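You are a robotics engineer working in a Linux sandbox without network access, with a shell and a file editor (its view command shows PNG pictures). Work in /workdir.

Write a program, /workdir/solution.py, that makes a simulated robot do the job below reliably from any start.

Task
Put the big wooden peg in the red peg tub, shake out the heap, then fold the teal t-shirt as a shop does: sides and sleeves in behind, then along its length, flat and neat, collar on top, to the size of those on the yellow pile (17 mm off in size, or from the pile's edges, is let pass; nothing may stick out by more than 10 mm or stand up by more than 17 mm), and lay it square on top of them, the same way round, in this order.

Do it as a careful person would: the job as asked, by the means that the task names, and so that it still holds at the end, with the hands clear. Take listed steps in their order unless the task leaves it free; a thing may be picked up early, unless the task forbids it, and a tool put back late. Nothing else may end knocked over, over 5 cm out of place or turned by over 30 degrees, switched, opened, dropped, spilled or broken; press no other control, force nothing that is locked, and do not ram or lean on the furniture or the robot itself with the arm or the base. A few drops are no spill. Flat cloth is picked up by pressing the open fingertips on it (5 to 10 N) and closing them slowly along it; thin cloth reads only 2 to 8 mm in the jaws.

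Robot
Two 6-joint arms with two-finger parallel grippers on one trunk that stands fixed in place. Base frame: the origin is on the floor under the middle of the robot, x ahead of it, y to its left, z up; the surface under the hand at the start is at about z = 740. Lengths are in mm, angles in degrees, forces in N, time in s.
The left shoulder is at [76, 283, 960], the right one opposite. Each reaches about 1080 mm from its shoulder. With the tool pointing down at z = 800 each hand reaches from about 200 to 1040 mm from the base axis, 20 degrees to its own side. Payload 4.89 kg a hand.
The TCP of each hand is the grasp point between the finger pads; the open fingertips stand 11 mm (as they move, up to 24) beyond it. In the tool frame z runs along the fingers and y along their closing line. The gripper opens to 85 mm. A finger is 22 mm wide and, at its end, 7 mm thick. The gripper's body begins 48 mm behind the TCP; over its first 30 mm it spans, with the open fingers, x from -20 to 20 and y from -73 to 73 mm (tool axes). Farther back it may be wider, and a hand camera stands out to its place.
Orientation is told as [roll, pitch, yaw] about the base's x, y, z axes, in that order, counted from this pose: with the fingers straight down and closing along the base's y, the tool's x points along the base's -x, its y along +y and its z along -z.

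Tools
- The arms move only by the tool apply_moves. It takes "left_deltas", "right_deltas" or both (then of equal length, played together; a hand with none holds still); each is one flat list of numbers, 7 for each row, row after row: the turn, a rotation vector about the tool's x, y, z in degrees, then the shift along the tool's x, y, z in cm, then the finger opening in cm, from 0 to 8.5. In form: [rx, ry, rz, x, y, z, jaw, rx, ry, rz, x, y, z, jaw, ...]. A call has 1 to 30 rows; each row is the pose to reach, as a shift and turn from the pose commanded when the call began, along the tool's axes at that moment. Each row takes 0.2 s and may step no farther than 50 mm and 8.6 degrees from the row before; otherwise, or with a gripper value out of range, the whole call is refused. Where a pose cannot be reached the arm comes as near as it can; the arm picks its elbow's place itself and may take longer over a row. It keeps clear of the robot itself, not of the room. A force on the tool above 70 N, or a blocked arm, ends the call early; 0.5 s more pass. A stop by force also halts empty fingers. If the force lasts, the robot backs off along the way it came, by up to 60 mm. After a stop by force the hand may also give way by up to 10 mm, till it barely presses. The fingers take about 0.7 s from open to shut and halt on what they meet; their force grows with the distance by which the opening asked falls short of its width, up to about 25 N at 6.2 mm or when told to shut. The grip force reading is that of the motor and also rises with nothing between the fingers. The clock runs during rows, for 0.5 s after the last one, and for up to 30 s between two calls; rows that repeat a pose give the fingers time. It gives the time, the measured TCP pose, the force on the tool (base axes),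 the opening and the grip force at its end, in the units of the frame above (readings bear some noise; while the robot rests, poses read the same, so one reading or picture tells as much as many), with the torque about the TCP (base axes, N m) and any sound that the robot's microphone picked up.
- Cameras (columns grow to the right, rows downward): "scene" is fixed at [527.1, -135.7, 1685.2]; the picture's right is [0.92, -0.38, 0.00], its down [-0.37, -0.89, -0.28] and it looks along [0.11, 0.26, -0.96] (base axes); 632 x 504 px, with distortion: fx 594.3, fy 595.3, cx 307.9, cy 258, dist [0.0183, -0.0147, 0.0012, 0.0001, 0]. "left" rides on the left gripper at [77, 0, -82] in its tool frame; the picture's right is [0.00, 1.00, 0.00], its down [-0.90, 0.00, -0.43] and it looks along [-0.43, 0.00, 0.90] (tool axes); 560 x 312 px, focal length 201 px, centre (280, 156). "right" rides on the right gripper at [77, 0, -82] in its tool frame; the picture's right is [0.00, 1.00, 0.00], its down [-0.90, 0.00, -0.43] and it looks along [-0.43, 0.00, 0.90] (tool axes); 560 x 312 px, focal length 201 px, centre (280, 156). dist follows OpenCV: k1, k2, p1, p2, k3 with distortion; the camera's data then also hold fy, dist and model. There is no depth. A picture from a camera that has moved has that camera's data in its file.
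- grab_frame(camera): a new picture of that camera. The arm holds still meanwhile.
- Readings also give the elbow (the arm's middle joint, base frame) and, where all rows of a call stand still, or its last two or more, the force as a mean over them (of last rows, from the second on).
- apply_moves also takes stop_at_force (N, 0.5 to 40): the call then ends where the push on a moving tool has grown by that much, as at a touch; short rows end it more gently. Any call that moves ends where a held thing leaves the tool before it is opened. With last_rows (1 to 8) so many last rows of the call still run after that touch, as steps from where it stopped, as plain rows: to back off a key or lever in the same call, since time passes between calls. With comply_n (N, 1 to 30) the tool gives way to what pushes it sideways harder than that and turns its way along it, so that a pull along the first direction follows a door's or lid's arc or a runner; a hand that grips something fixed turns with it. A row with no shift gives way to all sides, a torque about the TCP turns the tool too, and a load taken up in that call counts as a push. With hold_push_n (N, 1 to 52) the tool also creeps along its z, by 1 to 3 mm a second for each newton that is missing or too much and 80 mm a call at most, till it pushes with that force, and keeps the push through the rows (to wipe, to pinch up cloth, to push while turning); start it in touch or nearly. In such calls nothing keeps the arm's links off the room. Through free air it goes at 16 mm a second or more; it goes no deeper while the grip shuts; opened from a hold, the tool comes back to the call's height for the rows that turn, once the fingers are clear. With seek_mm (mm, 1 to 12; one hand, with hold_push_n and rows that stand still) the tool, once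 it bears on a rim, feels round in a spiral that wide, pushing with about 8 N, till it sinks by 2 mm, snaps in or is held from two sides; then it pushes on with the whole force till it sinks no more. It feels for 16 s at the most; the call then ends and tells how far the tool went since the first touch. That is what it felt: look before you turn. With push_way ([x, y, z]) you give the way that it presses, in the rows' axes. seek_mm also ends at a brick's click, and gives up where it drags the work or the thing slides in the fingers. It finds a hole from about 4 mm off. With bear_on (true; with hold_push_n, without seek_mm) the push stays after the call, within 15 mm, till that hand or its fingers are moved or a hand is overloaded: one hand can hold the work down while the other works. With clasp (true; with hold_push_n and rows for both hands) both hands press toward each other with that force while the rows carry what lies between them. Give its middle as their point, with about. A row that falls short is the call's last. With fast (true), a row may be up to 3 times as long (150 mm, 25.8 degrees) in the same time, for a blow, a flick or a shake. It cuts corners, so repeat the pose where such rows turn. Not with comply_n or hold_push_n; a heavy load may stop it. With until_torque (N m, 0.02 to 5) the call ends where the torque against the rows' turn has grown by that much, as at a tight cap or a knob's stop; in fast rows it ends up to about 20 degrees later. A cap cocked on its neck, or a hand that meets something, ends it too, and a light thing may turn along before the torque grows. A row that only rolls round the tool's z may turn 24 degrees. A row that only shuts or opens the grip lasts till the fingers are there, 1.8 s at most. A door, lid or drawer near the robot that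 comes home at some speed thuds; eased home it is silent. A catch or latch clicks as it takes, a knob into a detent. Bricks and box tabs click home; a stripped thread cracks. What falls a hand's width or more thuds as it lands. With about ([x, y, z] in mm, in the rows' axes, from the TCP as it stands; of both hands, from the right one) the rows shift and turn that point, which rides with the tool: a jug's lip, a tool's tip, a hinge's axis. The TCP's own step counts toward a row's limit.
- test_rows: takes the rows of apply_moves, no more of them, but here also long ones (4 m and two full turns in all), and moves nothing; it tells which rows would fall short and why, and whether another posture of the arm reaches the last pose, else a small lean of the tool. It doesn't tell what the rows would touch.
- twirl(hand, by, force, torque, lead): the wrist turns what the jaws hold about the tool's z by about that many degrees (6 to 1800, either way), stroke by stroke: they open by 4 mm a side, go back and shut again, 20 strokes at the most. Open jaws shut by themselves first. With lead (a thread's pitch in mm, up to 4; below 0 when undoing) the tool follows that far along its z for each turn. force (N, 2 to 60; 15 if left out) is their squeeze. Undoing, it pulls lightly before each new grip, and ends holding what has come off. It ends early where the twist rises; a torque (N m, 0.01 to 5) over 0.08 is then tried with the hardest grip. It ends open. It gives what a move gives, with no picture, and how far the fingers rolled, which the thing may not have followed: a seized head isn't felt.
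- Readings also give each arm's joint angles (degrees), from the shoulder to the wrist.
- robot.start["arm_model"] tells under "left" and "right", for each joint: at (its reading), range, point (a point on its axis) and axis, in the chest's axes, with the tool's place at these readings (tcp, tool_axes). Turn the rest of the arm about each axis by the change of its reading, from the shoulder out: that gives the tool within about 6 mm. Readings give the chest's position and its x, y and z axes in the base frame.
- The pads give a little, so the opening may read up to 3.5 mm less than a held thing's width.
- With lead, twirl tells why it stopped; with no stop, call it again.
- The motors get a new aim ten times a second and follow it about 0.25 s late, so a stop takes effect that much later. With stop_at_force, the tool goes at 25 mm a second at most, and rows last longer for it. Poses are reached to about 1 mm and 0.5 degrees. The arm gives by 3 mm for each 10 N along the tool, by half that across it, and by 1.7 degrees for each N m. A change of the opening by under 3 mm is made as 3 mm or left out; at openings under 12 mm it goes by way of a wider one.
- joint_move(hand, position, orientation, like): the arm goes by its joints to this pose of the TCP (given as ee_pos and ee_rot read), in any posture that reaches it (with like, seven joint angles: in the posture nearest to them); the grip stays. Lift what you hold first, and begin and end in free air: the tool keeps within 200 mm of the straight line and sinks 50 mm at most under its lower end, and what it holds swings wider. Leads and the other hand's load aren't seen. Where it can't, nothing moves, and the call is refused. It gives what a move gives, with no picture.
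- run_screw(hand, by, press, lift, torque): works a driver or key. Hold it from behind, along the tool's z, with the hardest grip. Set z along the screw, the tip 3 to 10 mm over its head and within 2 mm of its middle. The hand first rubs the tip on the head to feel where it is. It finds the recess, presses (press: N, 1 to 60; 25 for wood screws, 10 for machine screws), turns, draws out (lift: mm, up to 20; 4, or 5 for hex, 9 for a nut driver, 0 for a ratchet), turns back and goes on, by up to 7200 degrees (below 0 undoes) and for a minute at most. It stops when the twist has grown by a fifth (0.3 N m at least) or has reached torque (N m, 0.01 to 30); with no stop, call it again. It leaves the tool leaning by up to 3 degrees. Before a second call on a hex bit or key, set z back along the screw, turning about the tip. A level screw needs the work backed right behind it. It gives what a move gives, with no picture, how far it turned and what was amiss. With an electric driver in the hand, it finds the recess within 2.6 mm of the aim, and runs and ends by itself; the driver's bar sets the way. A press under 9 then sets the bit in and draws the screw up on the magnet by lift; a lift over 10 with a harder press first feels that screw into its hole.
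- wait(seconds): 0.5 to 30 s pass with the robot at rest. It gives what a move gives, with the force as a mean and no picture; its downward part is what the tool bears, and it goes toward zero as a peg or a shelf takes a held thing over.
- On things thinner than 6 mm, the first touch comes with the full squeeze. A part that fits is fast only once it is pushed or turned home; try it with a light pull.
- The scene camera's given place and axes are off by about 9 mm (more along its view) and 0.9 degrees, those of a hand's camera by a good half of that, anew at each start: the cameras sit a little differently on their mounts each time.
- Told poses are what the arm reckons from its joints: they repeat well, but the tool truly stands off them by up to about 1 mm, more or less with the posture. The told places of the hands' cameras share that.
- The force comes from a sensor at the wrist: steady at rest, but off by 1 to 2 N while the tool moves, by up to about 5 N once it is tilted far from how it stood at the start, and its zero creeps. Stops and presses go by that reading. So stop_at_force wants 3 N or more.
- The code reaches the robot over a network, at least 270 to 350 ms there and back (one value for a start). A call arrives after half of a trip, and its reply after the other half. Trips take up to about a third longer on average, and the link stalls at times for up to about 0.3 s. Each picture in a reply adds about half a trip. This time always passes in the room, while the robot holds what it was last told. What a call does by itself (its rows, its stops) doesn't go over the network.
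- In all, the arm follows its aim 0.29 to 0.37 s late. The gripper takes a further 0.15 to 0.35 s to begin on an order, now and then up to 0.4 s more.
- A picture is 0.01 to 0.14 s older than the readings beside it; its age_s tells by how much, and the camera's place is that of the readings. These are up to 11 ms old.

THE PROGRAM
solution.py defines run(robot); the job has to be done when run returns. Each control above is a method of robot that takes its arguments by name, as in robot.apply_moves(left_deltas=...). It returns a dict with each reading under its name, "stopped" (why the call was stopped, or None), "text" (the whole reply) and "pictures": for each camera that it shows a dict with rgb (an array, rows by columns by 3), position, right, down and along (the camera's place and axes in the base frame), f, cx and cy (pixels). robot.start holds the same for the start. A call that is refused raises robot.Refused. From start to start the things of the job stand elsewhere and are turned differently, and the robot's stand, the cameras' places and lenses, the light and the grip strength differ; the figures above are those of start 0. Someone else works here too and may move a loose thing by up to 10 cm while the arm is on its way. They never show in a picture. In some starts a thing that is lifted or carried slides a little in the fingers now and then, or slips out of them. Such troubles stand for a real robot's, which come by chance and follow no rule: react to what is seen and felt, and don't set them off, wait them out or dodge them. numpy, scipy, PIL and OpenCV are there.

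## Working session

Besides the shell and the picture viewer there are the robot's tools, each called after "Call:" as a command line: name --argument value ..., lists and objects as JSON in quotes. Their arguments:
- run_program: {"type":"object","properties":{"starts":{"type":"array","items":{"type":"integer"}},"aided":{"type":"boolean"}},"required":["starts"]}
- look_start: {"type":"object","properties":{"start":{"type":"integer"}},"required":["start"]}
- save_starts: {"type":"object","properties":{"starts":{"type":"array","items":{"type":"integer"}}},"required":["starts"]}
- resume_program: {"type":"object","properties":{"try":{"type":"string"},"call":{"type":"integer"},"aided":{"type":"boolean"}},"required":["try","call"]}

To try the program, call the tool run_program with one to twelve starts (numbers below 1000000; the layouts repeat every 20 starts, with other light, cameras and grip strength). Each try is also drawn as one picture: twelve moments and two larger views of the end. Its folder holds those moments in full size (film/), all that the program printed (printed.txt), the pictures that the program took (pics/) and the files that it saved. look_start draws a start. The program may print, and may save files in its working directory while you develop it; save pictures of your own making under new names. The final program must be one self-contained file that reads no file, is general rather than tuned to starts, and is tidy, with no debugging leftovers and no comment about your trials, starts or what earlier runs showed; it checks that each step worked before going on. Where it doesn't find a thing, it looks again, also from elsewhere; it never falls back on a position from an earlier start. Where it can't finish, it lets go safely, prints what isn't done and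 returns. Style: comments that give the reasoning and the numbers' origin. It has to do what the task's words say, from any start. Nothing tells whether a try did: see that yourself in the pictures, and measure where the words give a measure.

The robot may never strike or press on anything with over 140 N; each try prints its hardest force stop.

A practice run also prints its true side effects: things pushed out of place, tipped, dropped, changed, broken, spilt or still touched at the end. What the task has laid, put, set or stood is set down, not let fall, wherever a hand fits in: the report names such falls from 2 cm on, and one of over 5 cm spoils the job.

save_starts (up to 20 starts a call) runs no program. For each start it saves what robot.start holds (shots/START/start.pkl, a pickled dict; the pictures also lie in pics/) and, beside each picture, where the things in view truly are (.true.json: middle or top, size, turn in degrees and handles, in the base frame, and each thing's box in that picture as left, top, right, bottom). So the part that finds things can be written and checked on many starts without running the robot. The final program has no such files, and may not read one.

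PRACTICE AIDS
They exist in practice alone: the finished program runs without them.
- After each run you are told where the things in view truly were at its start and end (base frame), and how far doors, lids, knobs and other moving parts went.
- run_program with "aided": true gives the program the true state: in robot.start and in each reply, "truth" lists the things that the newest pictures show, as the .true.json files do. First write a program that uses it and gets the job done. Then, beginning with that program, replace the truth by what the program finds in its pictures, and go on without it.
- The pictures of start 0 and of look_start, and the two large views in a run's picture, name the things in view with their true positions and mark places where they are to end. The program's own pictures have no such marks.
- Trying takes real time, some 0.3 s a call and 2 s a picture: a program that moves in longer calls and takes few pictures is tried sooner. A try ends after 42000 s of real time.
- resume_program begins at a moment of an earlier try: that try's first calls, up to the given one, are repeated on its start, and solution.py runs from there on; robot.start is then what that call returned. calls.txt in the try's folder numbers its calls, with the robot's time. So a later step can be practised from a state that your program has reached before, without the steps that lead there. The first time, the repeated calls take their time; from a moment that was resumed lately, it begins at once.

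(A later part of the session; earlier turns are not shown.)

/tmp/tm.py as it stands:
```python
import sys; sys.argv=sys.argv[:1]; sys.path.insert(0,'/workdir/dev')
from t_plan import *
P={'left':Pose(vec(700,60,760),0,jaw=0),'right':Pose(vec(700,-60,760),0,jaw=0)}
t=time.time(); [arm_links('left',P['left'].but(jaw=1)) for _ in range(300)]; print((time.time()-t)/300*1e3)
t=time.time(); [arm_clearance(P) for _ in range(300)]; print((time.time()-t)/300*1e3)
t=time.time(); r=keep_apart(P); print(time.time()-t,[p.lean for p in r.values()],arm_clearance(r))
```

```bash
cd /workdir && cat dev/cloth.py
```

```text
# ---------------------------------------------------------------- reading the shirt

BODY_WIDTH, SHIRT_LENGTH, SLEEVE_SPAN = 306.0, 435.0, 470.0     # of the shirt lying flat


class Cloth:
    """The teal shirt's outline as seen from above."""

    def __init__(self, pictures, grid, tabletop):
        self.pictures, self.grid = pictures, grid
        self.rgb, seen = top_view(pictures, grid)
        teal = is_teal(self.rgb) & seen
        self.area = teal.sum() * grid.step ** 2
        if self.area < 5000:
            self.area = 0
            return
        # The white sun on its front is 2 to 3 times as bright as the cloth, and has at most 1.25 times
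        # as much red as blue; the pale board has 1.4 times. A bright floor can look the same.
        light = self.rgb.sum(axis=2)
        hull = cv2.fillConvexPoly(np.zeros(grid.shape, np.uint8), cv2.convexHull(np.argwhere(largest_patch(teal))[:, ::-1].astype(np.int32)), 1)
        sun = (~teal & (light > 1.7 * np.median(light[teal])) & (self.rgb[..., 0] < 1.32 * self.rgb[..., 2])
               & (hull > 0) & tabletop.grown(-8).holds(grid.places))
        self.mask = largest_patch(teal | ndimage.binary_dilation(sun, iterations=2) & (hull > 0))
        self.face_up = largest_patch(sun & self.mask).sum() * grid.step ** 2 > 300      # the whole disc has 1800 mm2
        self.print_area = largest_patch(sun & self.mask).sum() * grid.step ** 2  # DEV
        self.whole = not (ndimage.binary_dilation(self.mask) & ~ndimage.binary_erosion(seen)).any()
        rim = cv2.findContours(self.mask.astype(np.uint8), cv2.RETR_EXTERNAL, cv2.CHAIN_APPROX_NONE)[0][0]
        rim = ndimage.gaussian_filter1d(grid.place(rim[:, 0, ::-1]), 1.0, axis=0, mode="wrap")
        way = np.r_[0, np.cumsum(np.linalg.norm(np.diff(rim, axis=0), axis=1))]
        self.points = np.stack([np.interp(np.arange(0, way[-1], 2.0), way, xy) for xy in rim.T], axis=1)
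        self.middle = (self.points.min(axis=0) + self.points.max(axis=0)) / 2

    def covers(self, places):
        cells = np.moveaxis(self.grid.cell(places), -1, 0)
        return ndimage.map_coordinates(self.mask, cells, order=0)

    def share(self, frame, us, vs):
        """Which part of a rectangle in a frame is covered."""
        u, v = np.meshgrid(np.arange(*us, 5.0), np.arange(*vs, 5.0))
        return self.covers(frame.place(u[..., None], v[..., None])).mean()

    def corners(self):
        """Outward corners as (place, direction, sharpness); a right angle has a sharpness of 15."""
        bulge = self.points - (np.roll(self.points, 11, axis=0) + np.roll(self.points, -11, axis=0)) / 2
        sharpness = np.linalg.norm(bulge, axis=1) * self.covers(self.points - bulge)
        peaks = (sharpness > 6) & (sharpness == ndimage.maximum_filter1d(sharpness, 21, mode="wrap"))
        return [(self.points[k], unit(bulge[k]), sharpness[k]) for k in np.flatnonzero(peaks)]

    def corner_pairs(self, hem=None):
        """Pairs of corners, first those most likely to be the sleeves: sharp, far apart and in line with the hem."""
        def merit(pair):
            (a, _, sharp_a), (b, _, sharp_b) = pair
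            return np.linalg.norm(a - b) + 4 * (sharp_a + sharp_b) - (abs((a - b) @ hem.axis) if hem else 0)

        return sorted(combinations(self.corners(), 2), key=merit, reverse=True)

    def end_pairs(self, way):
        """Pairs of corners, first those that bound the end of the cloth that lies that way."""
        def merit(pair):
            return sum(place @ heading(bearing(way) + turn) + 2 * sharpness for (place, _, sharpness), turn in zip(pair, (50, -50)))

        return sorted((pair for pair in permutations(self.corners(), 2) if np.linalg.norm(pair[0][0] - pair[1][0]) > 95),
                      key=merit, reverse=True)

    def hem(self, expected):
        """The hem, if it lies open, as a frame that points to the collar.

        It is the straight edge between two corners behind which the cloth is one body wide.
        A side can look much the same, so the expected direction of the collar decides close calls.
        """
        best = (0.75, None)
        for (a, _, _), (b, _, _) in self.corner_pairs():
            width, axis = np.linalg.norm(a - b), left_of(unit(a - b))
            hem = Box((a + b) / 2, axis if axis @ (self.middle - a) > 0 else -axis, width=width)
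            if 250 < width < 325 and hem.local(self.points)[:, 0].min() > -28:
                beside = max(self.share(hem, (20, 110), vs) for vs in ((-205, -175), (175, 205)))
                score = (min(self.share(hem, us, (-130, 131)) for us in ((18, 45), (45, 150)))
                         - beside - abs(width - 292) / 300 + 0.15 * (hem.axis @ expected))
                best = max(best, (score, hem), key=lambda entry: entry[0])
        return best[1]

    def neck(self, frame):
        """The middle between the collar's tips, given a frame whose u runs from the collar to the hem.

        The tips are the ends of the convex hull's edge that bridges the neck.
        """
        local = frame.local(self.points)
        hull = cv2.approxPolyDP(cv2.convexHull(local.astype(np.float32)), 1.5, True)[:, 0]
        middle = (local[:, 0].min() + local[:, 0].max()) / 2
        for a, b in zip(hull, np.roll(hull, 1, axis=0)):
            if a[0] < middle and a[1] * b[1] <= 0 and 75 < np.linalg.norm(a - b) < 135:
                return frame.place(*(a + b) / 2)
        return None

    def from_collar(self, frame):
        """The frame, shifted along its axis so that u counts from the collar's tips, 52 mm to either side."""
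        local = frame.local(self.points)
        tips = [local[np.abs(local[:, 1] - side * 50) < 25, 0].min(initial=40) for side in (1, -1)]
        return replace(frame, centre=frame.place(np.mean(tips), 0))

    def edge(self, frame, side, start, end):
        """The outermost point (u, distance from the middle line) on one side, between two values of u."""
        local = frame.local(self.points) * (1, side)
        local = local[(local[:, 0] >= start) & (local[:, 0] <= end)]
        return local[np.argmax(local[:, 1])] if len(local) else vec(start, 0)

    def end(self, frame, v):
        """The largest u of the cloth, in a strip as wide as a finger."""
        local = frame.local(self.points)
        return local[np.abs(local[:, 1] - v) < 11, 0].max(initial=-40)

    def sides(self, frame, us):
        """How far the cloth reaches to the left and to the right of the middle line, at each value of u."""
        return np.array([[self.edge(frame, side, u - 8, u + 8)[1] for u in us] for side in (1, -1)])

    def centred(self, frame, start, end):
        """The frame, shifted and turned onto the cloth's middle line between two values of u."""
        us = np.linspace(start, end, 12)
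        left, right = self.sides(frame, us)
        slope, offset = np.polyfit(us, (left - right) / 2, 1)
        return Box(frame.place(0, offset), heading(bearing(frame.axis) + math.degrees(slope)), width=np.mean(left + right))

    def flat_shirt(self, hem):
        """The shirt's frame, from the neck to the hem, if it lies spread out and face down."""
        neck = self.neck(Box(hem.centre, -hem.axis))
        if neck is None or self.face_up:
            return None
        shirt = Box(neck, unit(hem.centre - neck), np.linalg.norm(hem.centre - neck))
        body = np.array([[self.edge(shirt, side, u, u + 10)[1] for side in (1, -1)] for u in range(210, 391, 30)])
        shoulders = [self.edge(shirt, side, 40, 90)[1] for side in (1, -1)]
        log("flat?", round(shirt.length), body.round().T.tolist(), np.round(shoulders), round(bearing(shirt.axis), 1), round(bearing(-hem.axis), 1))  # DEV
        spread = (abs(shirt.length - SHIRT_LENGTH) < 30 and body.sum(axis=1).mean() > BODY_WIDTH - 14
                  and body.min() > BODY_WIDTH / 2 - 20 and min(shoulders) > BODY_WIDTH / 2 - 5)
        return shirt if spread else None

    def standing_up(self, base):
        """How far the highest part stands above the usual height of the cloth. Heights blur within 16 mm of the outline."""
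        grid = replace(self.grid, half=(120, 105), step=1.5)
        heights, score = relief(self.pictures, grid, base + np.arange(0, 75, 2.0))
        inside = ndimage.distance_transform_edt(self.mask) * self.grid.step > 16
        sure = ndimage.map_coordinates(inside, np.moveaxis(self.grid.cell(grid.places), -1, 0), order=0) & (score > 0.5)
        return np.diff(np.percentile(heights[sure], (50, 99)))[0] if sure.any() else 0.0
```

```bash
cd /workdir && cat dev/hh.py dev/vs.py dev/tm.py dev/seq.py dev/ms.py && ls runs | tail -40 && df -h /workdir | tail -1
```

```text
# hh.py PRE,PRE: height maps with true hem corners (white), sleeve ends (black), neck (magenta); caches to /tmp/hh
import sys; sys.path.insert(0,'/workdir/dev')
exec(open('/workdir/dev/off.py').read())
import re
os.makedirs('/tmp/hh',exist_ok=True); tiles=[]
for pre in sys.argv[1].split(','):
  for run in sorted(glob.glob(f'/workdir/runs/{pre}_start*')):
    s=run.split('start')[-1]
    al=sorted(glob.glob(f'{run}/[0-9]*_first_*.png'),key=lambda f:int(f.split('/')[-1].split('_')[0])); groups=[]
    for f in al:
        n=int(f.split('/')[-1].split('_')[0])
        if groups and n==groups[-1][-1][0]+1: groups[-1].append((n,f))
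        else: groups.append([(n,f)])
    for k,gr in enumerate(groups):
        fs=[f for _,f in gr[:4]]
        if len(fs)<4: continue
        cf=f'/tmp/hh/{s}_{k}.pkl'
        if not os.path.exists(cf):
            pics=[K(f) for f in fs]; pos=np.array([p.position[:2] for p in pics]); ax=unit(pos[1]-pos[0]+pos[2]-pos[3])
            g=Grid(pos.mean(0),(130,112),800,1.5,ax); h,q=relief(pics,g,np.arange(789,862,1.5))
            c=Cloth(pics,replace(g,z=808),Box(g.middle,ax,2000,2000))
            pickle.dump((g,h,q,c.mask,json.load(open(fs[-1][:-3]+'json')).get('tee')),open(cf,'wb'))
        g,h,q,m,T=pickle.load(open(cf,'rb'))
        a=hcol(h-791,10,50); a[(~m|(q<0.35))[::-1,::-1]]//=4; a=cv2.resize(a,None,fx=1.3,fy=1.3)
        for p,col in zip(T['own_corners']+[T['neck']],[(255,255,255)]*2+[(0,0,0)]*2+[(255,0,255)]) if T else ():
            r,c=(np.array(g.shape)-1-g.cell(np.array(p[:2])))*1.3; cv2.circle(a,(int(c),int(r)),3,col,-1)
        cv2.putText(a,'%s.%d %d/%d'%(s,k,T['top_z']-791 if T else 0,np.median(h[m&(q>0.4)])-791),(3,12),0,0.45,(255,255,255),1); tiles.append(a)
n=8; tiles+=[tiles[0]*0]*(-len(tiles)%n)
cv2.imwrite('/workdir/v/a.png',np.vstack([np.hstack(tiles[i:i+n]) for i in range(0,len(tiles),n)]))
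# vs.py PRE [starts]: all on-pile looks (ortho picture + height map), in order
import sys; sys.path.insert(0,'/workdir/dev')
exec(open('/workdir/dev/off.py').read())
pre=sys.argv[1]; ss=sys.argv[2].split(',') if len(sys.argv)>2 and sys.argv[2] else [r.split('start')[-1] for r in sorted(glob.glob(f'/workdir/runs/{pre}_start*'))]
tiles=[]
for s in ss:
    run=f'/workdir/runs/{pre}_start{s}'
    al=sorted(glob.glob(f'{run}/[0-9]*_first_*.png'),key=lambda f:int(f.split('/')[-1].split('_')[0]))
    groups=[]; 
    for f in al:
        n=int(f.split('/')[-1].split('_')[0])
        if groups and n==groups[-1][-1][0]+1: groups[-1].append((n,f))
        else: groups.append([(n,f)])
    for k,gr in enumerate(groups):
        fs=[f for _,f in gr[:4]]
        if len(fs)<4: continue
        pics=[K(f) for f in fs]; pos=np.array([p.position[:2] for p in pics]); ax=unit(pos[1]-pos[0]+pos[2]-pos[3])
        g=Grid(pos.mean(0),(138,120),800,1.5,ax); h,q=relief(pics,g,np.arange(789,862,2.))
        rgb=np.zeros(g.shape+(3,)); hh=np.where(q>0.45,h,805); P3=np.dstack([g.places,blur(ndimage.median_filter(hh,9),3)])
        d=np.array([np.linalg.norm(P3[...,:2]-p.position[:2],axis=2) for p in pics]).argmin(0)
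        for j,p in enumerate(pics):
            px=p.pixels(P3).astype(np.float32); v=cv2.remap(p.rgb,px[...,0],px[...,1],cv2.INTER_LINEAR); rgb[d==j]=v[d==j]
        t=(json.load(open(fs[-1][:-3]+'json')).get('tee') or {}).get('top_z',791)-791
        teal=largest_patch(is_teal(rgb.astype(np.float32))); a=hcol(h-791,0,60); a[~teal|(q<0.4)]//=4
        im=np.vstack([bgr(rgb,1.0),a[::2,::2].repeat(2,1)[:,:a.shape[1]]]); im=cv2.resize(im,None,fx=1.35,fy=1.35); cv2.putText(im,'%s.%d top %d/%d'%(s,k,t,np.median(h[teal])-791),(3,14),0,0.5,(0,255,255),1); tiles.append(im)
n=6
cv2.imwrite('/workdir/v/a.png',np.vstack([np.hstack(tiles[i:i+n]+[tiles[0]*0]*(n-len(tiles[i:i+n]) if len(tiles)>n else 0)) for i in range(0,len(tiles),n)]))
# tm.py PRE: true marks (hem corners, sleeve ends, neck) in the shirt's frame at flat, strip, packet, pile
import sys,glob,re,numpy as np
for run in sorted(glob.glob(f'/workdir/runs/{sys.argv[1]}_start*')):
    L=open(run+'/log.txt').read().split('\n'); T=None; out=[]; st=''; pile=None; fr=None
    def marks(T,c,ax,shift=0):
        lf=np.array([-ax[1],ax[0]]); f=lambda p:(round((np.array(p[:2])-c)@ax+shift),round((np.array(p[:2])-c)@lf),round(p[2]-(791 if shift else 740)))
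        h=sorted(map(f,T['own_corners'][:2]),key=lambda p:-p[1]); s=sorted(map(f,T['own_corners'][2:]),key=lambda p:-p[1])
        return ('hem %s %s slv %s %s neck %s top %d'%(*h,*s,f(T['neck']),T['top_z']-(791 if shift else 740))).replace(', ',',')
    line=[l for l in L if l.startswith('survey')][0]; m=re.findall(r'centre=array\(\[([^\]]*)\]\), axis=array\(\[([^\]]*)\]\)',line)[2]; pc=np.array(m[0].split(','),float); pa=np.array(m[1].split(','),float); pa/=np.linalg.norm(pa)
    for i,l in enumerate(L):
        if l.startswith('look') and '{' in l: T=eval(l[l.index('{'):])
        if l.startswith('profile'):
            m=re.match(r'profile \[([^\]]*)\] (\S+)',l); c=np.array(m[1].split(),float); a=np.radians(float(m[2])); ax=np.array([np.cos(a),np.sin(a)])
        if l.startswith('strip'): out.append('  '+l+' '+marks(T,c,ax))
        if l.startswith('packet'): out.append('  '+l+' '+marks(T,c,ax))
        if l.startswith('VERDICT'):
            far=float(re.findall(r'\[([^\]]*)\]',l)[1].split()[0]); out.append('  pile '+re.findall(r'\[[^\]]*\]',l)[0]+' '+marks(T,pc,-pa,far))
    print(run[-3:],*out,sep='\n')
# seq.py RUN pattern cols x0,y0,x1,y1 scale
import sys,glob,re,os,cv2,numpy as np
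runs=sys.argv[1].split(','); pat=sys.argv[2]; cols=int(sys.argv[3]); x0,y0,x1,y1=map(int,sys.argv[4].split(',')); sc=float(sys.argv[5])
T=[]
for run in runs:
  for f in sorted(glob.glob(f'/workdir/runs/{run.replace(":","_start")}/[0-9]*.png'),key=lambda f:int(os.path.basename(f).split('_')[0])):
    if re.search(pat,os.path.basename(f)):
        im=cv2.imread(f); im=np.clip(im*(135/np.percentile(im[y0:y1,x0:x1,1],75)),0,255).astype(np.uint8)[y0:y1,x0:x1]; im=cv2.resize(im,None,fx=sc,fy=sc,interpolation=cv2.INTER_CUBIC); cv2.putText(im,run[-3:]+' '+os.path.basename(f)[:-4],(3,12),0,0.4,(0,255,255),1); T.append(im)
T+=[T[0]*0]*(-len(T)%cols)
cv2.imwrite('/workdir/v/a.png',np.vstack([np.hstack(T[i:i+cols]) for i in range(0,len(T),cols)]))
# ms.py PRE starts pattern half width cols: all maps that match, in order
import sys,glob,os,re,cv2,numpy as np; sys.path.insert(0,'/workdir/dev')
from maps import crop
pre,ss,pat,half,w,n=sys.argv[1],sys.argv[2].split(','),sys.argv[3],int(sys.argv[4]),int(sys.argv[5]),int(sys.argv[6]); T=[]
for s in ss:
    for f in sorted(glob.glob(f'/workdir/runs/{pre}_start{s}/map*.png'),key=lambda f:int(os.path.basename(f)[3:].split('_')[0])):
        if re.search(pat,os.path.basename(f)):
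            im=cv2.resize(crop(f,half),(w,w),interpolation=cv2.INTER_CUBIC); cv2.putText(im,s+' '+os.path.basename(f)[3:-4],(3,12),0,0.4,(0,255,255),1); T.append(im)
    if len(sys.argv)>7: T+=[T[0]*0]*(-len(T)%n)
T+=[T[0]*0]*(-len(T)%n)
cv2.imwrite('/workdir/v/a.png',np.vstack([np.hstack(T[i:i+n]) for i in range(0,len(T),n)]))
018_start235
018_start237
018_start238
018_start239
019_start241
019_start242
019_start243
019_start244
019_start245
019_start247
019_start249
019_start250
019_start251
019_start253
019_start254
019_start256
020_start261
020_start262
020_start264
020_start265
020_start266
020_start267
020_start269
020_start270
020_start271
020_start273
020_start274
020_start276
021_start280
021_start282
021_start283
021_start285
021_start286
021_start288
021_start292
021_start293
021_start295
021_start297
021_start298
021_start299
/dev/vda        252G  4.8G   77G   6% /
```

```bash
cd /workdir && cat dev/core.py
```

```text
import math
from dataclasses import dataclass, field, replace
from functools import cached_property
from itertools import combinations, permutations, product

import cv2
import numpy as np
from scipy import ndimage, optimize
from scipy.spatial.transform import Rotation

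HANDS = ("left", "right")
SIDE = {"left": 1.0, "right": -1.0}          # sign of y on each hand's own side
OTHER = {"left": "right", "right": "left"}


class Failed(Exception):
    """A step that cannot be finished."""


class Mishap(Failed):
    """The shirt did not do as meant; it can be spread out and folded anew."""


# ---------------------------------------------------------------- geometry

def vec(*values):
    return np.array(values, float)


def unit(v):
    return np.asarray(v, float) / max(np.linalg.norm(v), 1e-9)


def heading(degrees):
    return vec(math.cos(math.radians(degrees)), math.sin(math.radians(degrees)))


def bearing(v):
    return math.degrees(math.atan2(v[1], v[0]))


def cross(a, b):
    return vec(a[1] * b[2] - a[2] * b[1], a[2] * b[0] - a[0] * b[2], a[0] * b[1] - a[1] * b[0])


def left_of(v):
    return vec(-v[1], v[0])


def wrap(angle, period=360.0):
    return (angle + period / 2) % period - period / 2


def at(xy, z):
    return vec(xy[0], xy[1], z)


# ---------------------------------------------------------------- the arms

FINGERS_DOWN = np.diag([-1.0, 1.0, -1.0])    # tool axes at roll = pitch = yaw = 0
TIP = 24.0                                   # shut fingertips beyond the TCP


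@dataclass(frozen=True)
class Pose:
    """A hand's pose, told by the place of its shut fingertips.

    yaw is not wrapped, so that the wrist turns the way that is meant. lean is
    the level direction in which the fingers point, its length in degrees.
    """
    tip: np.ndarray
    yaw: float = 0.0
    lean: np.ndarray = field(default_factory=lambda: np.zeros(2))
    jaw: float = 85.0

    @cached_property
    def axes(self):
        tilt = cv2.Rodrigues(np.radians([self.lean[1], -self.lean[0], 0.0]))[0]
        return tilt @ cv2.Rodrigues(np.radians([0.0, 0.0, self.yaw]))[0] @ FINGERS_DOWN

    @property
    def tcp(self):
        return self.tip - TIP * self.axes[:, 2]

    def but(self, **changes):
        return replace(self, **changes)

    def shifted(self, *shift):
        return self.but(tip=self.tip + vec(*shift))

    def toward(self, goal, t):
        return Pose(self.tip + t * (goal.tip - self.tip), self.yaw + t * (goal.yaw - self.yaw),
                    self.lean + t * (goal.lean - self.lean), goal.jaw)


# Link lengths, read off robot.start["arm_model"].
SHOULDER = vec(60.0, 420.0, 960.0)           # the left arm's; the right one mirrors it
UPPER_ARM, FOREARM, WRIST_OFFSET, WRIST_LINK, WRIST_TO_TCP = 425.0, 392.0, 134.0, 100.0, 242.0
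STRETCH = UPPER_ARM + FOREARM - 8.0          # a fully stretched elbow is slow and inexact
FOLDED = 230.0                               # nearer than this, the wrist is over the trunk
MOST_LEAN = 55.0                             # beyond this the gripper's body comes down to the fingertips' level
ARM_GAP = 58.0                               # the robot stops arms that are 45 mm apart by this model


def arm_links(hand, pose):
    """The arm as capsules (end, end, radius), or None if it cannot take the pose."""
    mirror = vec(1.0, SIDE[hand], 1.0)
    axes = pose.axes * mirror[:, None]
    tcp, along = pose.tcp * mirror, axes[:, 2]
    wrist3 = tcp - WRIST_TO_TCP * along
    out = (wrist3 - SHOULDER)[:2]
    if np.linalg.norm(out) < 2 * WRIST_OFFSET:
        return None
    forward = at(heading(bearing(out) + math.degrees(math.asin(WRIST_OFFSET / np.linalg.norm(out)))), 0)
    across = at(left_of(forward), 0)
    link = unit(cross(along, across))
    wrist2 = wrist3 - WRIST_LINK * link
    wrist1 = wrist2 + WRIST_OFFSET * across
    span = np.linalg.norm(wrist1 - SHOULDER)
    last_joint = math.degrees(math.atan2(-axes[:, 0] @ cross(link, along), -axes[:, 0] @ link))
    last_joint = SIDE[hand] * pose.yaw + wrap(last_joint - SIDE[hand] * pose.yaw)
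    if not FOLDED < span <= STRETCH or abs(last_joint) > 168:
        return None
    line = (wrist1 - SHOULDER) / span
    foot = (span ** 2 + UPPER_ARM ** 2 - FOREARM ** 2) / (2 * span)
    elbow = SHOULDER + foot * line + math.sqrt(UPPER_ARM ** 2 - foot ** 2) * cross(line, across)
    camera = tcp + axes @ vec(77, 0, -82)
    capsules = [(SHOULDER - WRIST_OFFSET * across, elbow - WRIST_OFFSET * across, 69),
                (elbow, wrist1, 45), (wrist1 + 15 * across, wrist2, 45),
                (wrist2 - 15 * link, wrist3, 45), (wrist3 - 15 * along, tcp - 100 * along, 45),
                (tcp - 60 * along - 45 * axes[:, 1], tcp - 60 * along + 45 * axes[:, 1], 24),
                (tcp - 95 * along, camera, 24)]
    capsules += [(tcp - 40 * along + finger, tcp + 10 * along + finger, 14)
                 for finger in (axes[:, 1] * (pose.jaw / 2 + 6) * side for side in (1, -1))]
    return [(a * mirror, b * mirror, radius) for a, b, radius in capsules]


def arm_clearance(poses):
    """The gap between the two arms; far below zero if one cannot take its pose."""
    balls = []
    for hand in HANDS:
        links = arm_links(hand, poses[hand])
        if links is None:
            return -1000.0
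        balls.append(np.array([[*(a + t * (b - a)), radius] for a, b, radius in links
                               for t in np.linspace(0, 1, 2 + int(np.linalg.norm(b - a) / 30))]))
    left, right = balls
    gaps = np.linalg.norm(left[:, None, :3] - right[None, :, :3], axis=2) - left[:, 3:] - right[:, 3]
    return float(gaps.min())


def within_reach(hand, pose):
    """The pose, leaning as little more as is needed to reach it; as it is if no lean helps."""
    outward = pose.tip[:2] - SHOULDER[:2] * vec(1, SIDE[hand])
    way = unit(outward) * (1 if np.linalg.norm(outward) > 600 else -1)       # away from the shoulder if far, else toward it
    for extra in range(0, 72):
        leaning = pose.but(lean=pose.lean + extra * way)
        if arm_links(hand, leaning):
            return leaning
    return pose


def keep_apart(poses, last=None):
    """Both hands' poses, with their leans changed as little as keeps the arms apart and in reach.

    Along a path the search starts from the last poses' leans, so that the arms stay on their sides of each other.
    """
    def cost(trial):
        return (sum(np.sum((pose.lean - poses[hand].lean) ** 2) + 40 * max(np.linalg.norm(pose.lean) - MOST_LEAN, 0) ** 2
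                    for hand, pose in trial.items()) + 300 * max(ARM_GAP + 2 - arm_clearance(trial), 0))

    best = {hand: within_reach(hand, poses[hand].but(lean=(last or poses)[hand].lean)) for hand in HANDS}
    least = cost(best)
    for step in (8, 3):
        while least > 0:
            trials = [{**best, hand: best[hand].but(lean=best[hand].lean + step * heading(way))}
                      for hand in HANDS for way in range(0, 360, 45)]
            costs = [cost(trial) for trial in trials]
            if min(costs) >= least:
                break
            best, least = trials[np.argmin(costs)], min(costs)
    return best


def path_apart(legs, start):
    """Legs for both hands, each changed by keep_apart."""
    path = [start]
    for leg in legs:
        path.append(keep_apart(leg, path[-1]))
    return path[1:]


def wrist_yaw(yaw, near, turn=0.0, most=135.0):
    """Of the yaws that give the same closing line, the one nearest to near that the wrist can take and turn on from."""
    yaws = wrap(yaw, 180) + vec(-180, 0, 180)
    return float(min(yaws, key=lambda y: abs(y - near) + 20 * max(0, abs(y) - most, abs(y + turn) - most)))


def hand_points(pose, start=0):
    """Points at most 18 mm apart on the fingers, the gripper's body and the camera, from start mm behind the tips on."""
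    finger = pose.jaw / 2
    sections = ((4, 11, finger + 7), (20, 11, finger + 10), (38, 13, finger + 16), (55, 15, finger + 30), (72, 20, 70), (90, 20, 70))
    points = [(x * a, y * b / 4, -back) for back, x, y in sections if back > start for a in (-1, 0, 1) for b in range(-4, 5)]
    points += product((61, 79, 97), (-22, -7, 7, 22), (-90, -105, -120))
    return pose.tip + np.array(points) @ pose.axes.T


class Arms:
    """Moves the hands through poses in the base frame."""

    def __init__(self, robot):
        self.robot, self.reply, self.pose = robot, robot.start, {}
        self.obstacles = []                  # boxes that the hands pass over
        for hand in HANDS:
            self.pose[hand] = self.measured(hand, Pose(np.zeros(3)))

    def measured(self, hand, like):
        turn = Rotation.from_euler("xyz", self.reply[hand + "_ee_rot"], degrees=True)
        along = turn.apply([0.0, 0.0, -1.0])
        lean = unit(along[:2]) * math.degrees(math.acos(np.clip(-along[2], -1, 1)))
        spin = Rotation.from_rotvec([-lean[1], lean[0], 0.0], degrees=True) * turn
        yaw = like.yaw + wrap(spin.as_rotvec(degrees=True)[2] - like.yaw)
        return Pose(vec(*self.reply[hand + "_ee_pos"]) + TIP * along, yaw, lean, like.jaw)

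    def force(self, hand):
        return vec(*self.reply[hand + "_wrist_force"])

    def gap(self, hand):
        return self.reply[hand + "_finger_gap"]

    def is_free(self, pose):
        near = [box for box in self.obstacles if pose.tip[2] < box.top + 60]
        return not near or all(box.distance(hand_points(pose)).min() > 0 for box in near)

    def feasible(self, poses):
        """The poses, each leaning as far as its reach needs and raised till it is free of the obstacles."""
        result = {}
        for hand, pose in poses.items():
            while not self.is_free(within_reach(hand, pose)):
                pose = pose.shifted(0, 0, 3)
            if pose is not poses[hand] and pose.tip[2] > poses[hand].tip[2] + 4: DEV.setdefault("raised", []).append((hand[0], np.round(poses[hand].tip).tolist(), round(pose.tip[2] - poses[hand].tip[2])))  # DEV
            result[hand] = within_reach(hand, pose)
        return result

    def play(self, rows, **options):
        """Plays one pose a row for each hand; tells whether the rows ran to their end."""
        count = max(len(path) for path in rows.values())
        for first in range(0, count, 30):
            deltas, last = {}, {}
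            for hand, path in rows.items():
                axes, origin, numbers = self.pose[hand].axes, self.pose[hand].tcp, []
                for k in range(first, min(count, first + 30)):
                    last[hand] = pose = path[min(k, len(path) - 1)]
                    numbers += [*Rotation.from_matrix(axes.T @ pose.axes).as_rotvec(degrees=True),
                                *(axes.T @ (pose.tcp - origin) / 10), pose.jaw / 10]
                deltas[hand + "_deltas"] = [float(x) for x in numbers]
            self.reply = self.robot.apply_moves(**deltas, **options)
            arrived = not self.reply["stopped"]
            for hand, goal in last.items():
                arrived &= self.note_pose(hand, goal, free=not options.keys() & {"hold_push_n", "stop_at_force"})
            if not arrived:
                log("  not arrived:", self.reply["stopped"], [l for l in self.reply["text"].split("\n") if ":" not in l[:45]], {h: (np.round(g.tip), np.round(self.pose[h].tip)) for h, g in last.items()})  # DEV
                return False
        return True

    def note_pose(self, hand, goal, free):
        """Keeps track of the commanded pose, from which the next rows count."""
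        now = self.measured(hand, goal)
        twist = angle_between(now, goal)
        load = np.linalg.norm(self.force(hand))
        if twist < 1.0 + 0.3 * load:
            now = goal.but(tip=now.tip)
        if load > 3:            # the arm gives by 0.3 mm a newton along the tool, by half that across
            along = now.axes[:, 2]
            now = now.but(tip=now.tip - 0.15 * (self.force(hand) + (self.force(hand) @ along) * along))
        self.pose[hand] = now
        return not free or (np.linalg.norm(now.tip - goal.tip) < 12 and twist < 6)

    def rows(self, legs, step=45.0, turn=8.0):
        """Rows through legs (each: hand -> pose) on straight lines, both hands in time."""
        now = {hand: self.pose[hand] for leg in legs for hand in leg}
        rows = {hand: [pose] for hand, pose in now.items()}
        for leg in legs:
            goal = {**now, **self.feasible(leg)}
            for point in map(self.feasible, between(now, goal, step, turn)):
                for row in between({hand: path[-1] for hand, path in rows.items()}, point, step + 3, turn + 0.4):
                    for hand in rows:
                        rows[hand].append(row[hand])
            now = goal
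        return {hand: path[1:] for hand, path in rows.items()}

    def move(self, *legs, step=45.0, turn=8.0, **options):
        DEV["raised"] = []  # DEV
        rows = self.rows(legs, step, turn)  # DEV
        if DEV["raised"]: log("RAISED", DEV["stage"], max(DEV["raised"], key=lambda r: r[2]))  # DEV
        return self.play(self.rows(legs, step, turn), **options)

    def travel(self, goal, *then):
        """Goes through free air to goal, by a way that keeps the arms apart, and on through further legs."""
        now = dict(self.pose)
        goal = {**now, **{hand: within_reach(hand, pose) for hand, pose in goal.items()}}
        wide = lambda poses: {hand: pose.shifted(-40, SIDE[hand] * 130, 0) for hand, pose in poses.items()}
        enough = min(ARM_GAP, arm_clearance(now), arm_clearance(goal)) - 4
        best = (-np.inf, None)
        over = lambda hand: [{hand: now[hand].shifted(0, SIDE[hand] * 200, 100)}, {OTHER[hand]: goal[OTHER[hand]]},
                             {hand: goal[hand].shifted(0, 0, 100)}, goal]
        for route in ([goal], *([{hand: goal[hand]}, goal] for hand in HANDS), [wide(now), wide(goal), goal], *map(over, HANDS)):
            rows = self.rows(route)
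            gap = min(arm_clearance(dict(zip(rows, row))) for row in zip(*rows.values()))
            best = max(best, (gap, route), key=lambda entry: entry[0])
            if gap >= enough:
                break
        return self.move(*best[1], *then)


def between(start, goal, step, turn):
    """Evenly spaced rows from start to goal, none longer than step (mm) and turn (degrees)."""
    count = 1
    for hand, a in start.items():
        b = goal[hand]
        swing = math.hypot(b.yaw - a.yaw, np.linalg.norm(b.lean - a.lean))
        way = np.linalg.norm(b.tip - a.tip) + TIP * math.radians(np.linalg.norm(b.lean - a.lean))
        count = max(count, math.ceil(way / step), math.ceil(swing / turn))
    while True:
        rows = [{hand: a.toward(goal[hand], k / count) for hand, a in start.items()} for k in range(count + 1)]
        if all(angle_between(a[hand], b[hand]) <= turn for a, b in zip(rows, rows[1:]) for hand in start):
            return rows[1:]
        count += 1


def angle_between(a, b):
    return math.degrees(math.acos(np.clip((np.trace(a.axes.T @ b.axes) - 1) / 2, -1, 1)))
```

```bash
cd /workdir && python3 dev/hh.py 019,020,021 && python3 dev/tm.py 021 | cut -c1-200
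```

```text
280
  strip 178 [94, 92] hem (415,59,11) (418,-40,27) slv (102,65,13) (92,14,33) neck (3,-2,2) top 35
  packet [2. 3.] 231 179 hem (63,29,22) (43,-21,15) slv (103,61,10) (93,7,31) neck (7,-7,2) top 49
  pile [221.8 191. ] hem (38,27,15) (47,-33,8) slv (102,-2,5) (101,-51,27) neck (15,16,2) top 43
  strip 171 [90, 90] hem (422,29,16) (430,-38,16) slv (79,24,16) (109,-60,21) neck (4,-1,2) top 32
  packet [-1.  1.] 232 170 hem (47,15,19) (49,-26,29) slv (80,29,13) (110,-56,18) neck (5,6,2) top 46
  pile [222.3 184. ] hem (41,18,12) (42,-15,10) slv (105,50,9) (79,-29,24) neck (23,9,2) top 55
282
283
  strip 183 [93, 94] hem (424,49,18) (412,-64,31) slv (100,43,20) (97,-45,21) neck (7,-3,2) top 31
285
  strip 184 [97, 95] hem (424,42,29) (433,-65,21) slv (114,20,20) (104,-55,26) neck (14,-3,5) top 34
  packet [2. 3.] 236 183 hem (50,32,20) (49,-42,22) slv (114,26,17) (102,-52,13) neck (14,3,5) top 42
  pile [220.9 198.2] hem (26,50,7) (28,-60,5) slv (82,49,8) (104,-33,15) neck (16,4,2) top 44
  strip 186 [97, 96] hem (433,41,20) (430,-49,17) slv (75,-8,20) (111,-58,17) neck (13,-3,3) top 42
  packet [4. 5.] 229 184 hem (41,25,8) (54,-24,26) slv (76,0,17) (113,-50,16) neck (16,6,3) top 50
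  pile [222.9 189.7] hem (34,11,12) (25,-46,5) slv (105,39,9) (65,-8,9) neck (9,-6,2) top 38
286
  strip 179 [92, 92] hem (429,31,24) (426,-33,19) slv (95,7,19) (101,-52,23) neck (15,-1,3) top 36
  packet [7. 1.] 235 183 hem (50,12,30) (55,-19,19) slv (99,11,16) (102,-49,14) neck (19,1,3) top 56
  pile [216.2 182. ] hem (37,31,18) (32,-6,19) slv (90,49,12) (88,-7,24) neck (22,10,2) top 45
288
  strip 181 [93, 92] hem (423,16,14) (417,-43,20) slv (70,9,13) (68,1,35) neck (12,2,2) top 38
  packet [ 4. -1.] 234 184 hem (44,8,29) (59,-25,14) slv (72,17,9) (69,8,26) neck (14,9,2) top 51
  pile [217.9 181.5] hem (54,18,25) (23,-24,14) slv (58,-21,18) (69,-23,34) neck (25,-6,6) top 47
292
  strip 185 [95, 94] hem (417,36,10) (413,-38,23) slv (107,46,17) (96,-51,20) neck (6,-5,2) top 31
  packet [2. 2.] 243 186 hem (66,32,28) (68,-28,24) slv (111,44,13) (101,-54,14) neck (10,-7,2) top 55
  strip 195 [100, 100] hem (435,32,17) (415,-67,6) slv (69,24,16) (93,-38,20) neck (7,2,2) top 36
  packet [3. 0.] 240 199 hem (39,39,18) (91,-42,33) slv (71,43,11) (96,-17,17) neck (9,23,2) top 54
  pile [237.  209.1] hem (68,49,2) (39,-57,2) slv (84,19,7) (70,-55,18) neck (13,-25,2) top 38
293
  strip 180 [93, 92] hem (422,25,20) (424,-56,16) slv (83,6,20) (97,4,14) neck (16,-3,2) top 44
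295
  strip 183 [94, 95] hem (418,63,12) (401,-54,31) slv (108,30,21) (91,-51,25) neck (5,-1,2) top 36
  packet [-1.  4.] 240 182 hem (67,28,22) (68,-32,26) slv (109,31,17) (90,-52,14) neck (5,-1,2) top 57
  pile [229.1 195.1] hem (64,46,9) (57,-36,4) slv (104,43,17) (115,-34,15) neck (11,3,2) top 40
297
  strip 180 [92, 92] hem (425,49,22) (406,-38,43) slv (104,39,19) (97,-48,19) neck (7,0,2) top 46
  packet [1. 3.] 244 184 hem (61,24,24) (61,-31,26) slv (109,39,16) (98,-50,16) neck (9,-1,2) top 51
298
  strip 196 [100, 101] hem (420,31,15) (414,-56,27) slv (92,-40,28) (72,-74,4) neck (17,12,7) top 44
  packet [4. 5.] 244 199 hem (64,25,19) (95,-46,21) slv (93,-29,23) (74,-61,5) neck (20,27,7) top 52
  pile [233.6 214.9] hem (80,71,4) (52,-41,9) slv (63,76,17) (94,26,9) neck (49,-8,8) top 38
  strip 187 [98, 96] hem (429,38,9) (413,-58,28) slv (60,16,13) (71,-47,5) neck (16,5,6) top 39
  packet [4. 4.] 249 191 hem (69,38,17) (102,-44,29) slv (64,34,11) (72,-29,6) neck (17,23,6) top 51
  pile [243.8 218.7] hem (49,-61,5) (214,-92,-29) slv (89,49,2) (52,-44,7) neck (4,-10,2) top 51
299
  strip 182 [102, 96] hem (422,37,14) (423,-55,18) slv (107,24,22) (103,-54,22) neck (8,1,3) top 27
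  packet [1. 3.] 235 183 hem (51,37,21) (49,-35,17) slv (108,28,20) (107,-53,15) neck (9,2,3) top 51
  pile [230.7 199.6] hem (43,41,11) (49,-42,12) slv (142,31,5) (122,-32,10) neck (15,6,2) top 37
  strip 192 [98, 100] hem (414,42,7) (424,-61,10) slv (58,28,7) (63,-70,23) neck (4,-8,5) top 42
  packet [3. 1.] 232 198 hem (68,32,27) (53,-48,17) slv (61,26,6) (66,-71,19) neck (6,-9,3) top 46
  pile [230.2 212.1] hem (47,49,9) (53,-39,12) slv (56,73,10) (52,-22,19) neck (3,9,2) top 38
```

View /workdir/v/a.png

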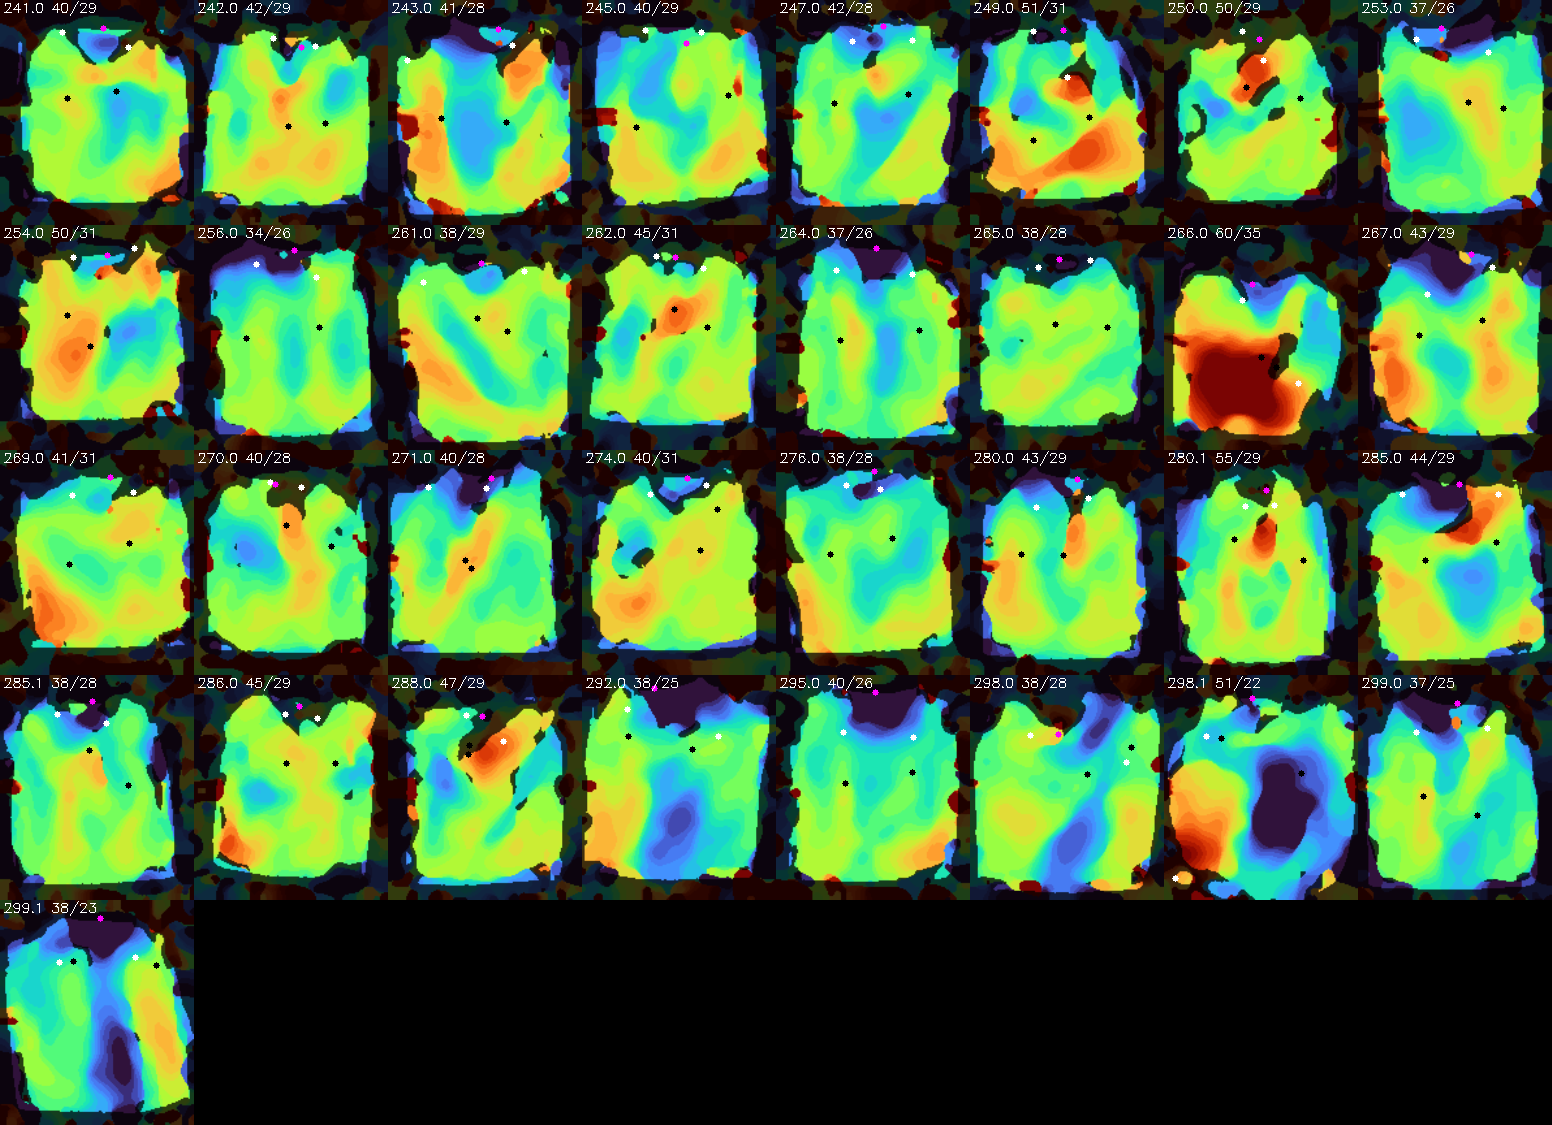

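```bash
cd /workdir && python3 dev/vs.py 021 280,285,286,288,295,299,292 && grep -H -E '^wider|^taut|leant' runs/02[01]_start*/log.txt | sed 's/runs\///;s/\/log.txt//' | awk '{printf "%s ", ($1 ~ /wider/ ? $1" "$2"\n" : ($0 ~ /leant/ ? $2" gap "$5 : ""))}' | cut -c1-150
```

```text
  l gap 7.0 r gap 6.6  020_start261:wider 22.7
   l gap 6.8 r gap 6.8  020_start262:wider 19.3
   l gap 6.9 r gap 8.1  020_start264:wider 10.7
  020_start264:wider 15.6
   l gap 8.0 r gap 5.3  020_start265:wider 16.1
  020_start265:wider 20.5
   l gap 6.4 r gap 7.6  020_start266:wider 13.0
  020_start266:wider 20.2
   l gap 7.6 r gap 6.9  020_start267:wider 21.0
   l gap 5.6 r gap 5.6  020_start269:wider 17.7
  020_start269:wider 20.5
   l gap 6.8 r gap 6.0  020_start270:wider 18.9
  020_start270:wider 20.3
   l gap 7.2 r gap 6.8  020_start271:wider 22.7
      l gap 7.6 r gap 6.8  020_start274:wider 16.4
  020_start274:wider 21.2
   l gap 7.8 r gap 6.7  020_start276:wider 14.0
  020_start276:wider 20.2
   l gap 8.0 r gap 7.6  021_start280:wider 11.6
  021_start280:wider 14.9
   l gap 7.1 r gap 8.0  021_start280:wider 8.1
  021_start280:wider 11.6
             l gap 6.8 r gap 8.0  021_start285:wider 15.3
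  021_start285:wider 20.8
   l gap 6.5 r gap 6.8  021_start285:wider 17.2
  021_start285:wider 20.4
   l gap 7.2 r gap 6.8  021_start286:wider 16.8
  021_start286:wider 21.0
           l gap 6.4 r gap 6.1  021_start288:wider 17.7
  021_start288:wider 20.8
      l gap 6.8 r gap 5.9  021_start292:wider 23.0
         l gap 6.5 r gap 6.8  021_start295:wider 21.8
        l gap 7.7 r gap 7.7       l gap 7.1 r gap 6.5  021_start298:wider 22.2
   l gap 6.5 r gap 5.6  021_start298:wider 22.9
   l gap 7.6 r gap 7.3  021_start299:wider 13.4
  021_start299:wider 17.1
     l gap 7.3 r gap 8.7  021_start299:wider 22.8
 
```

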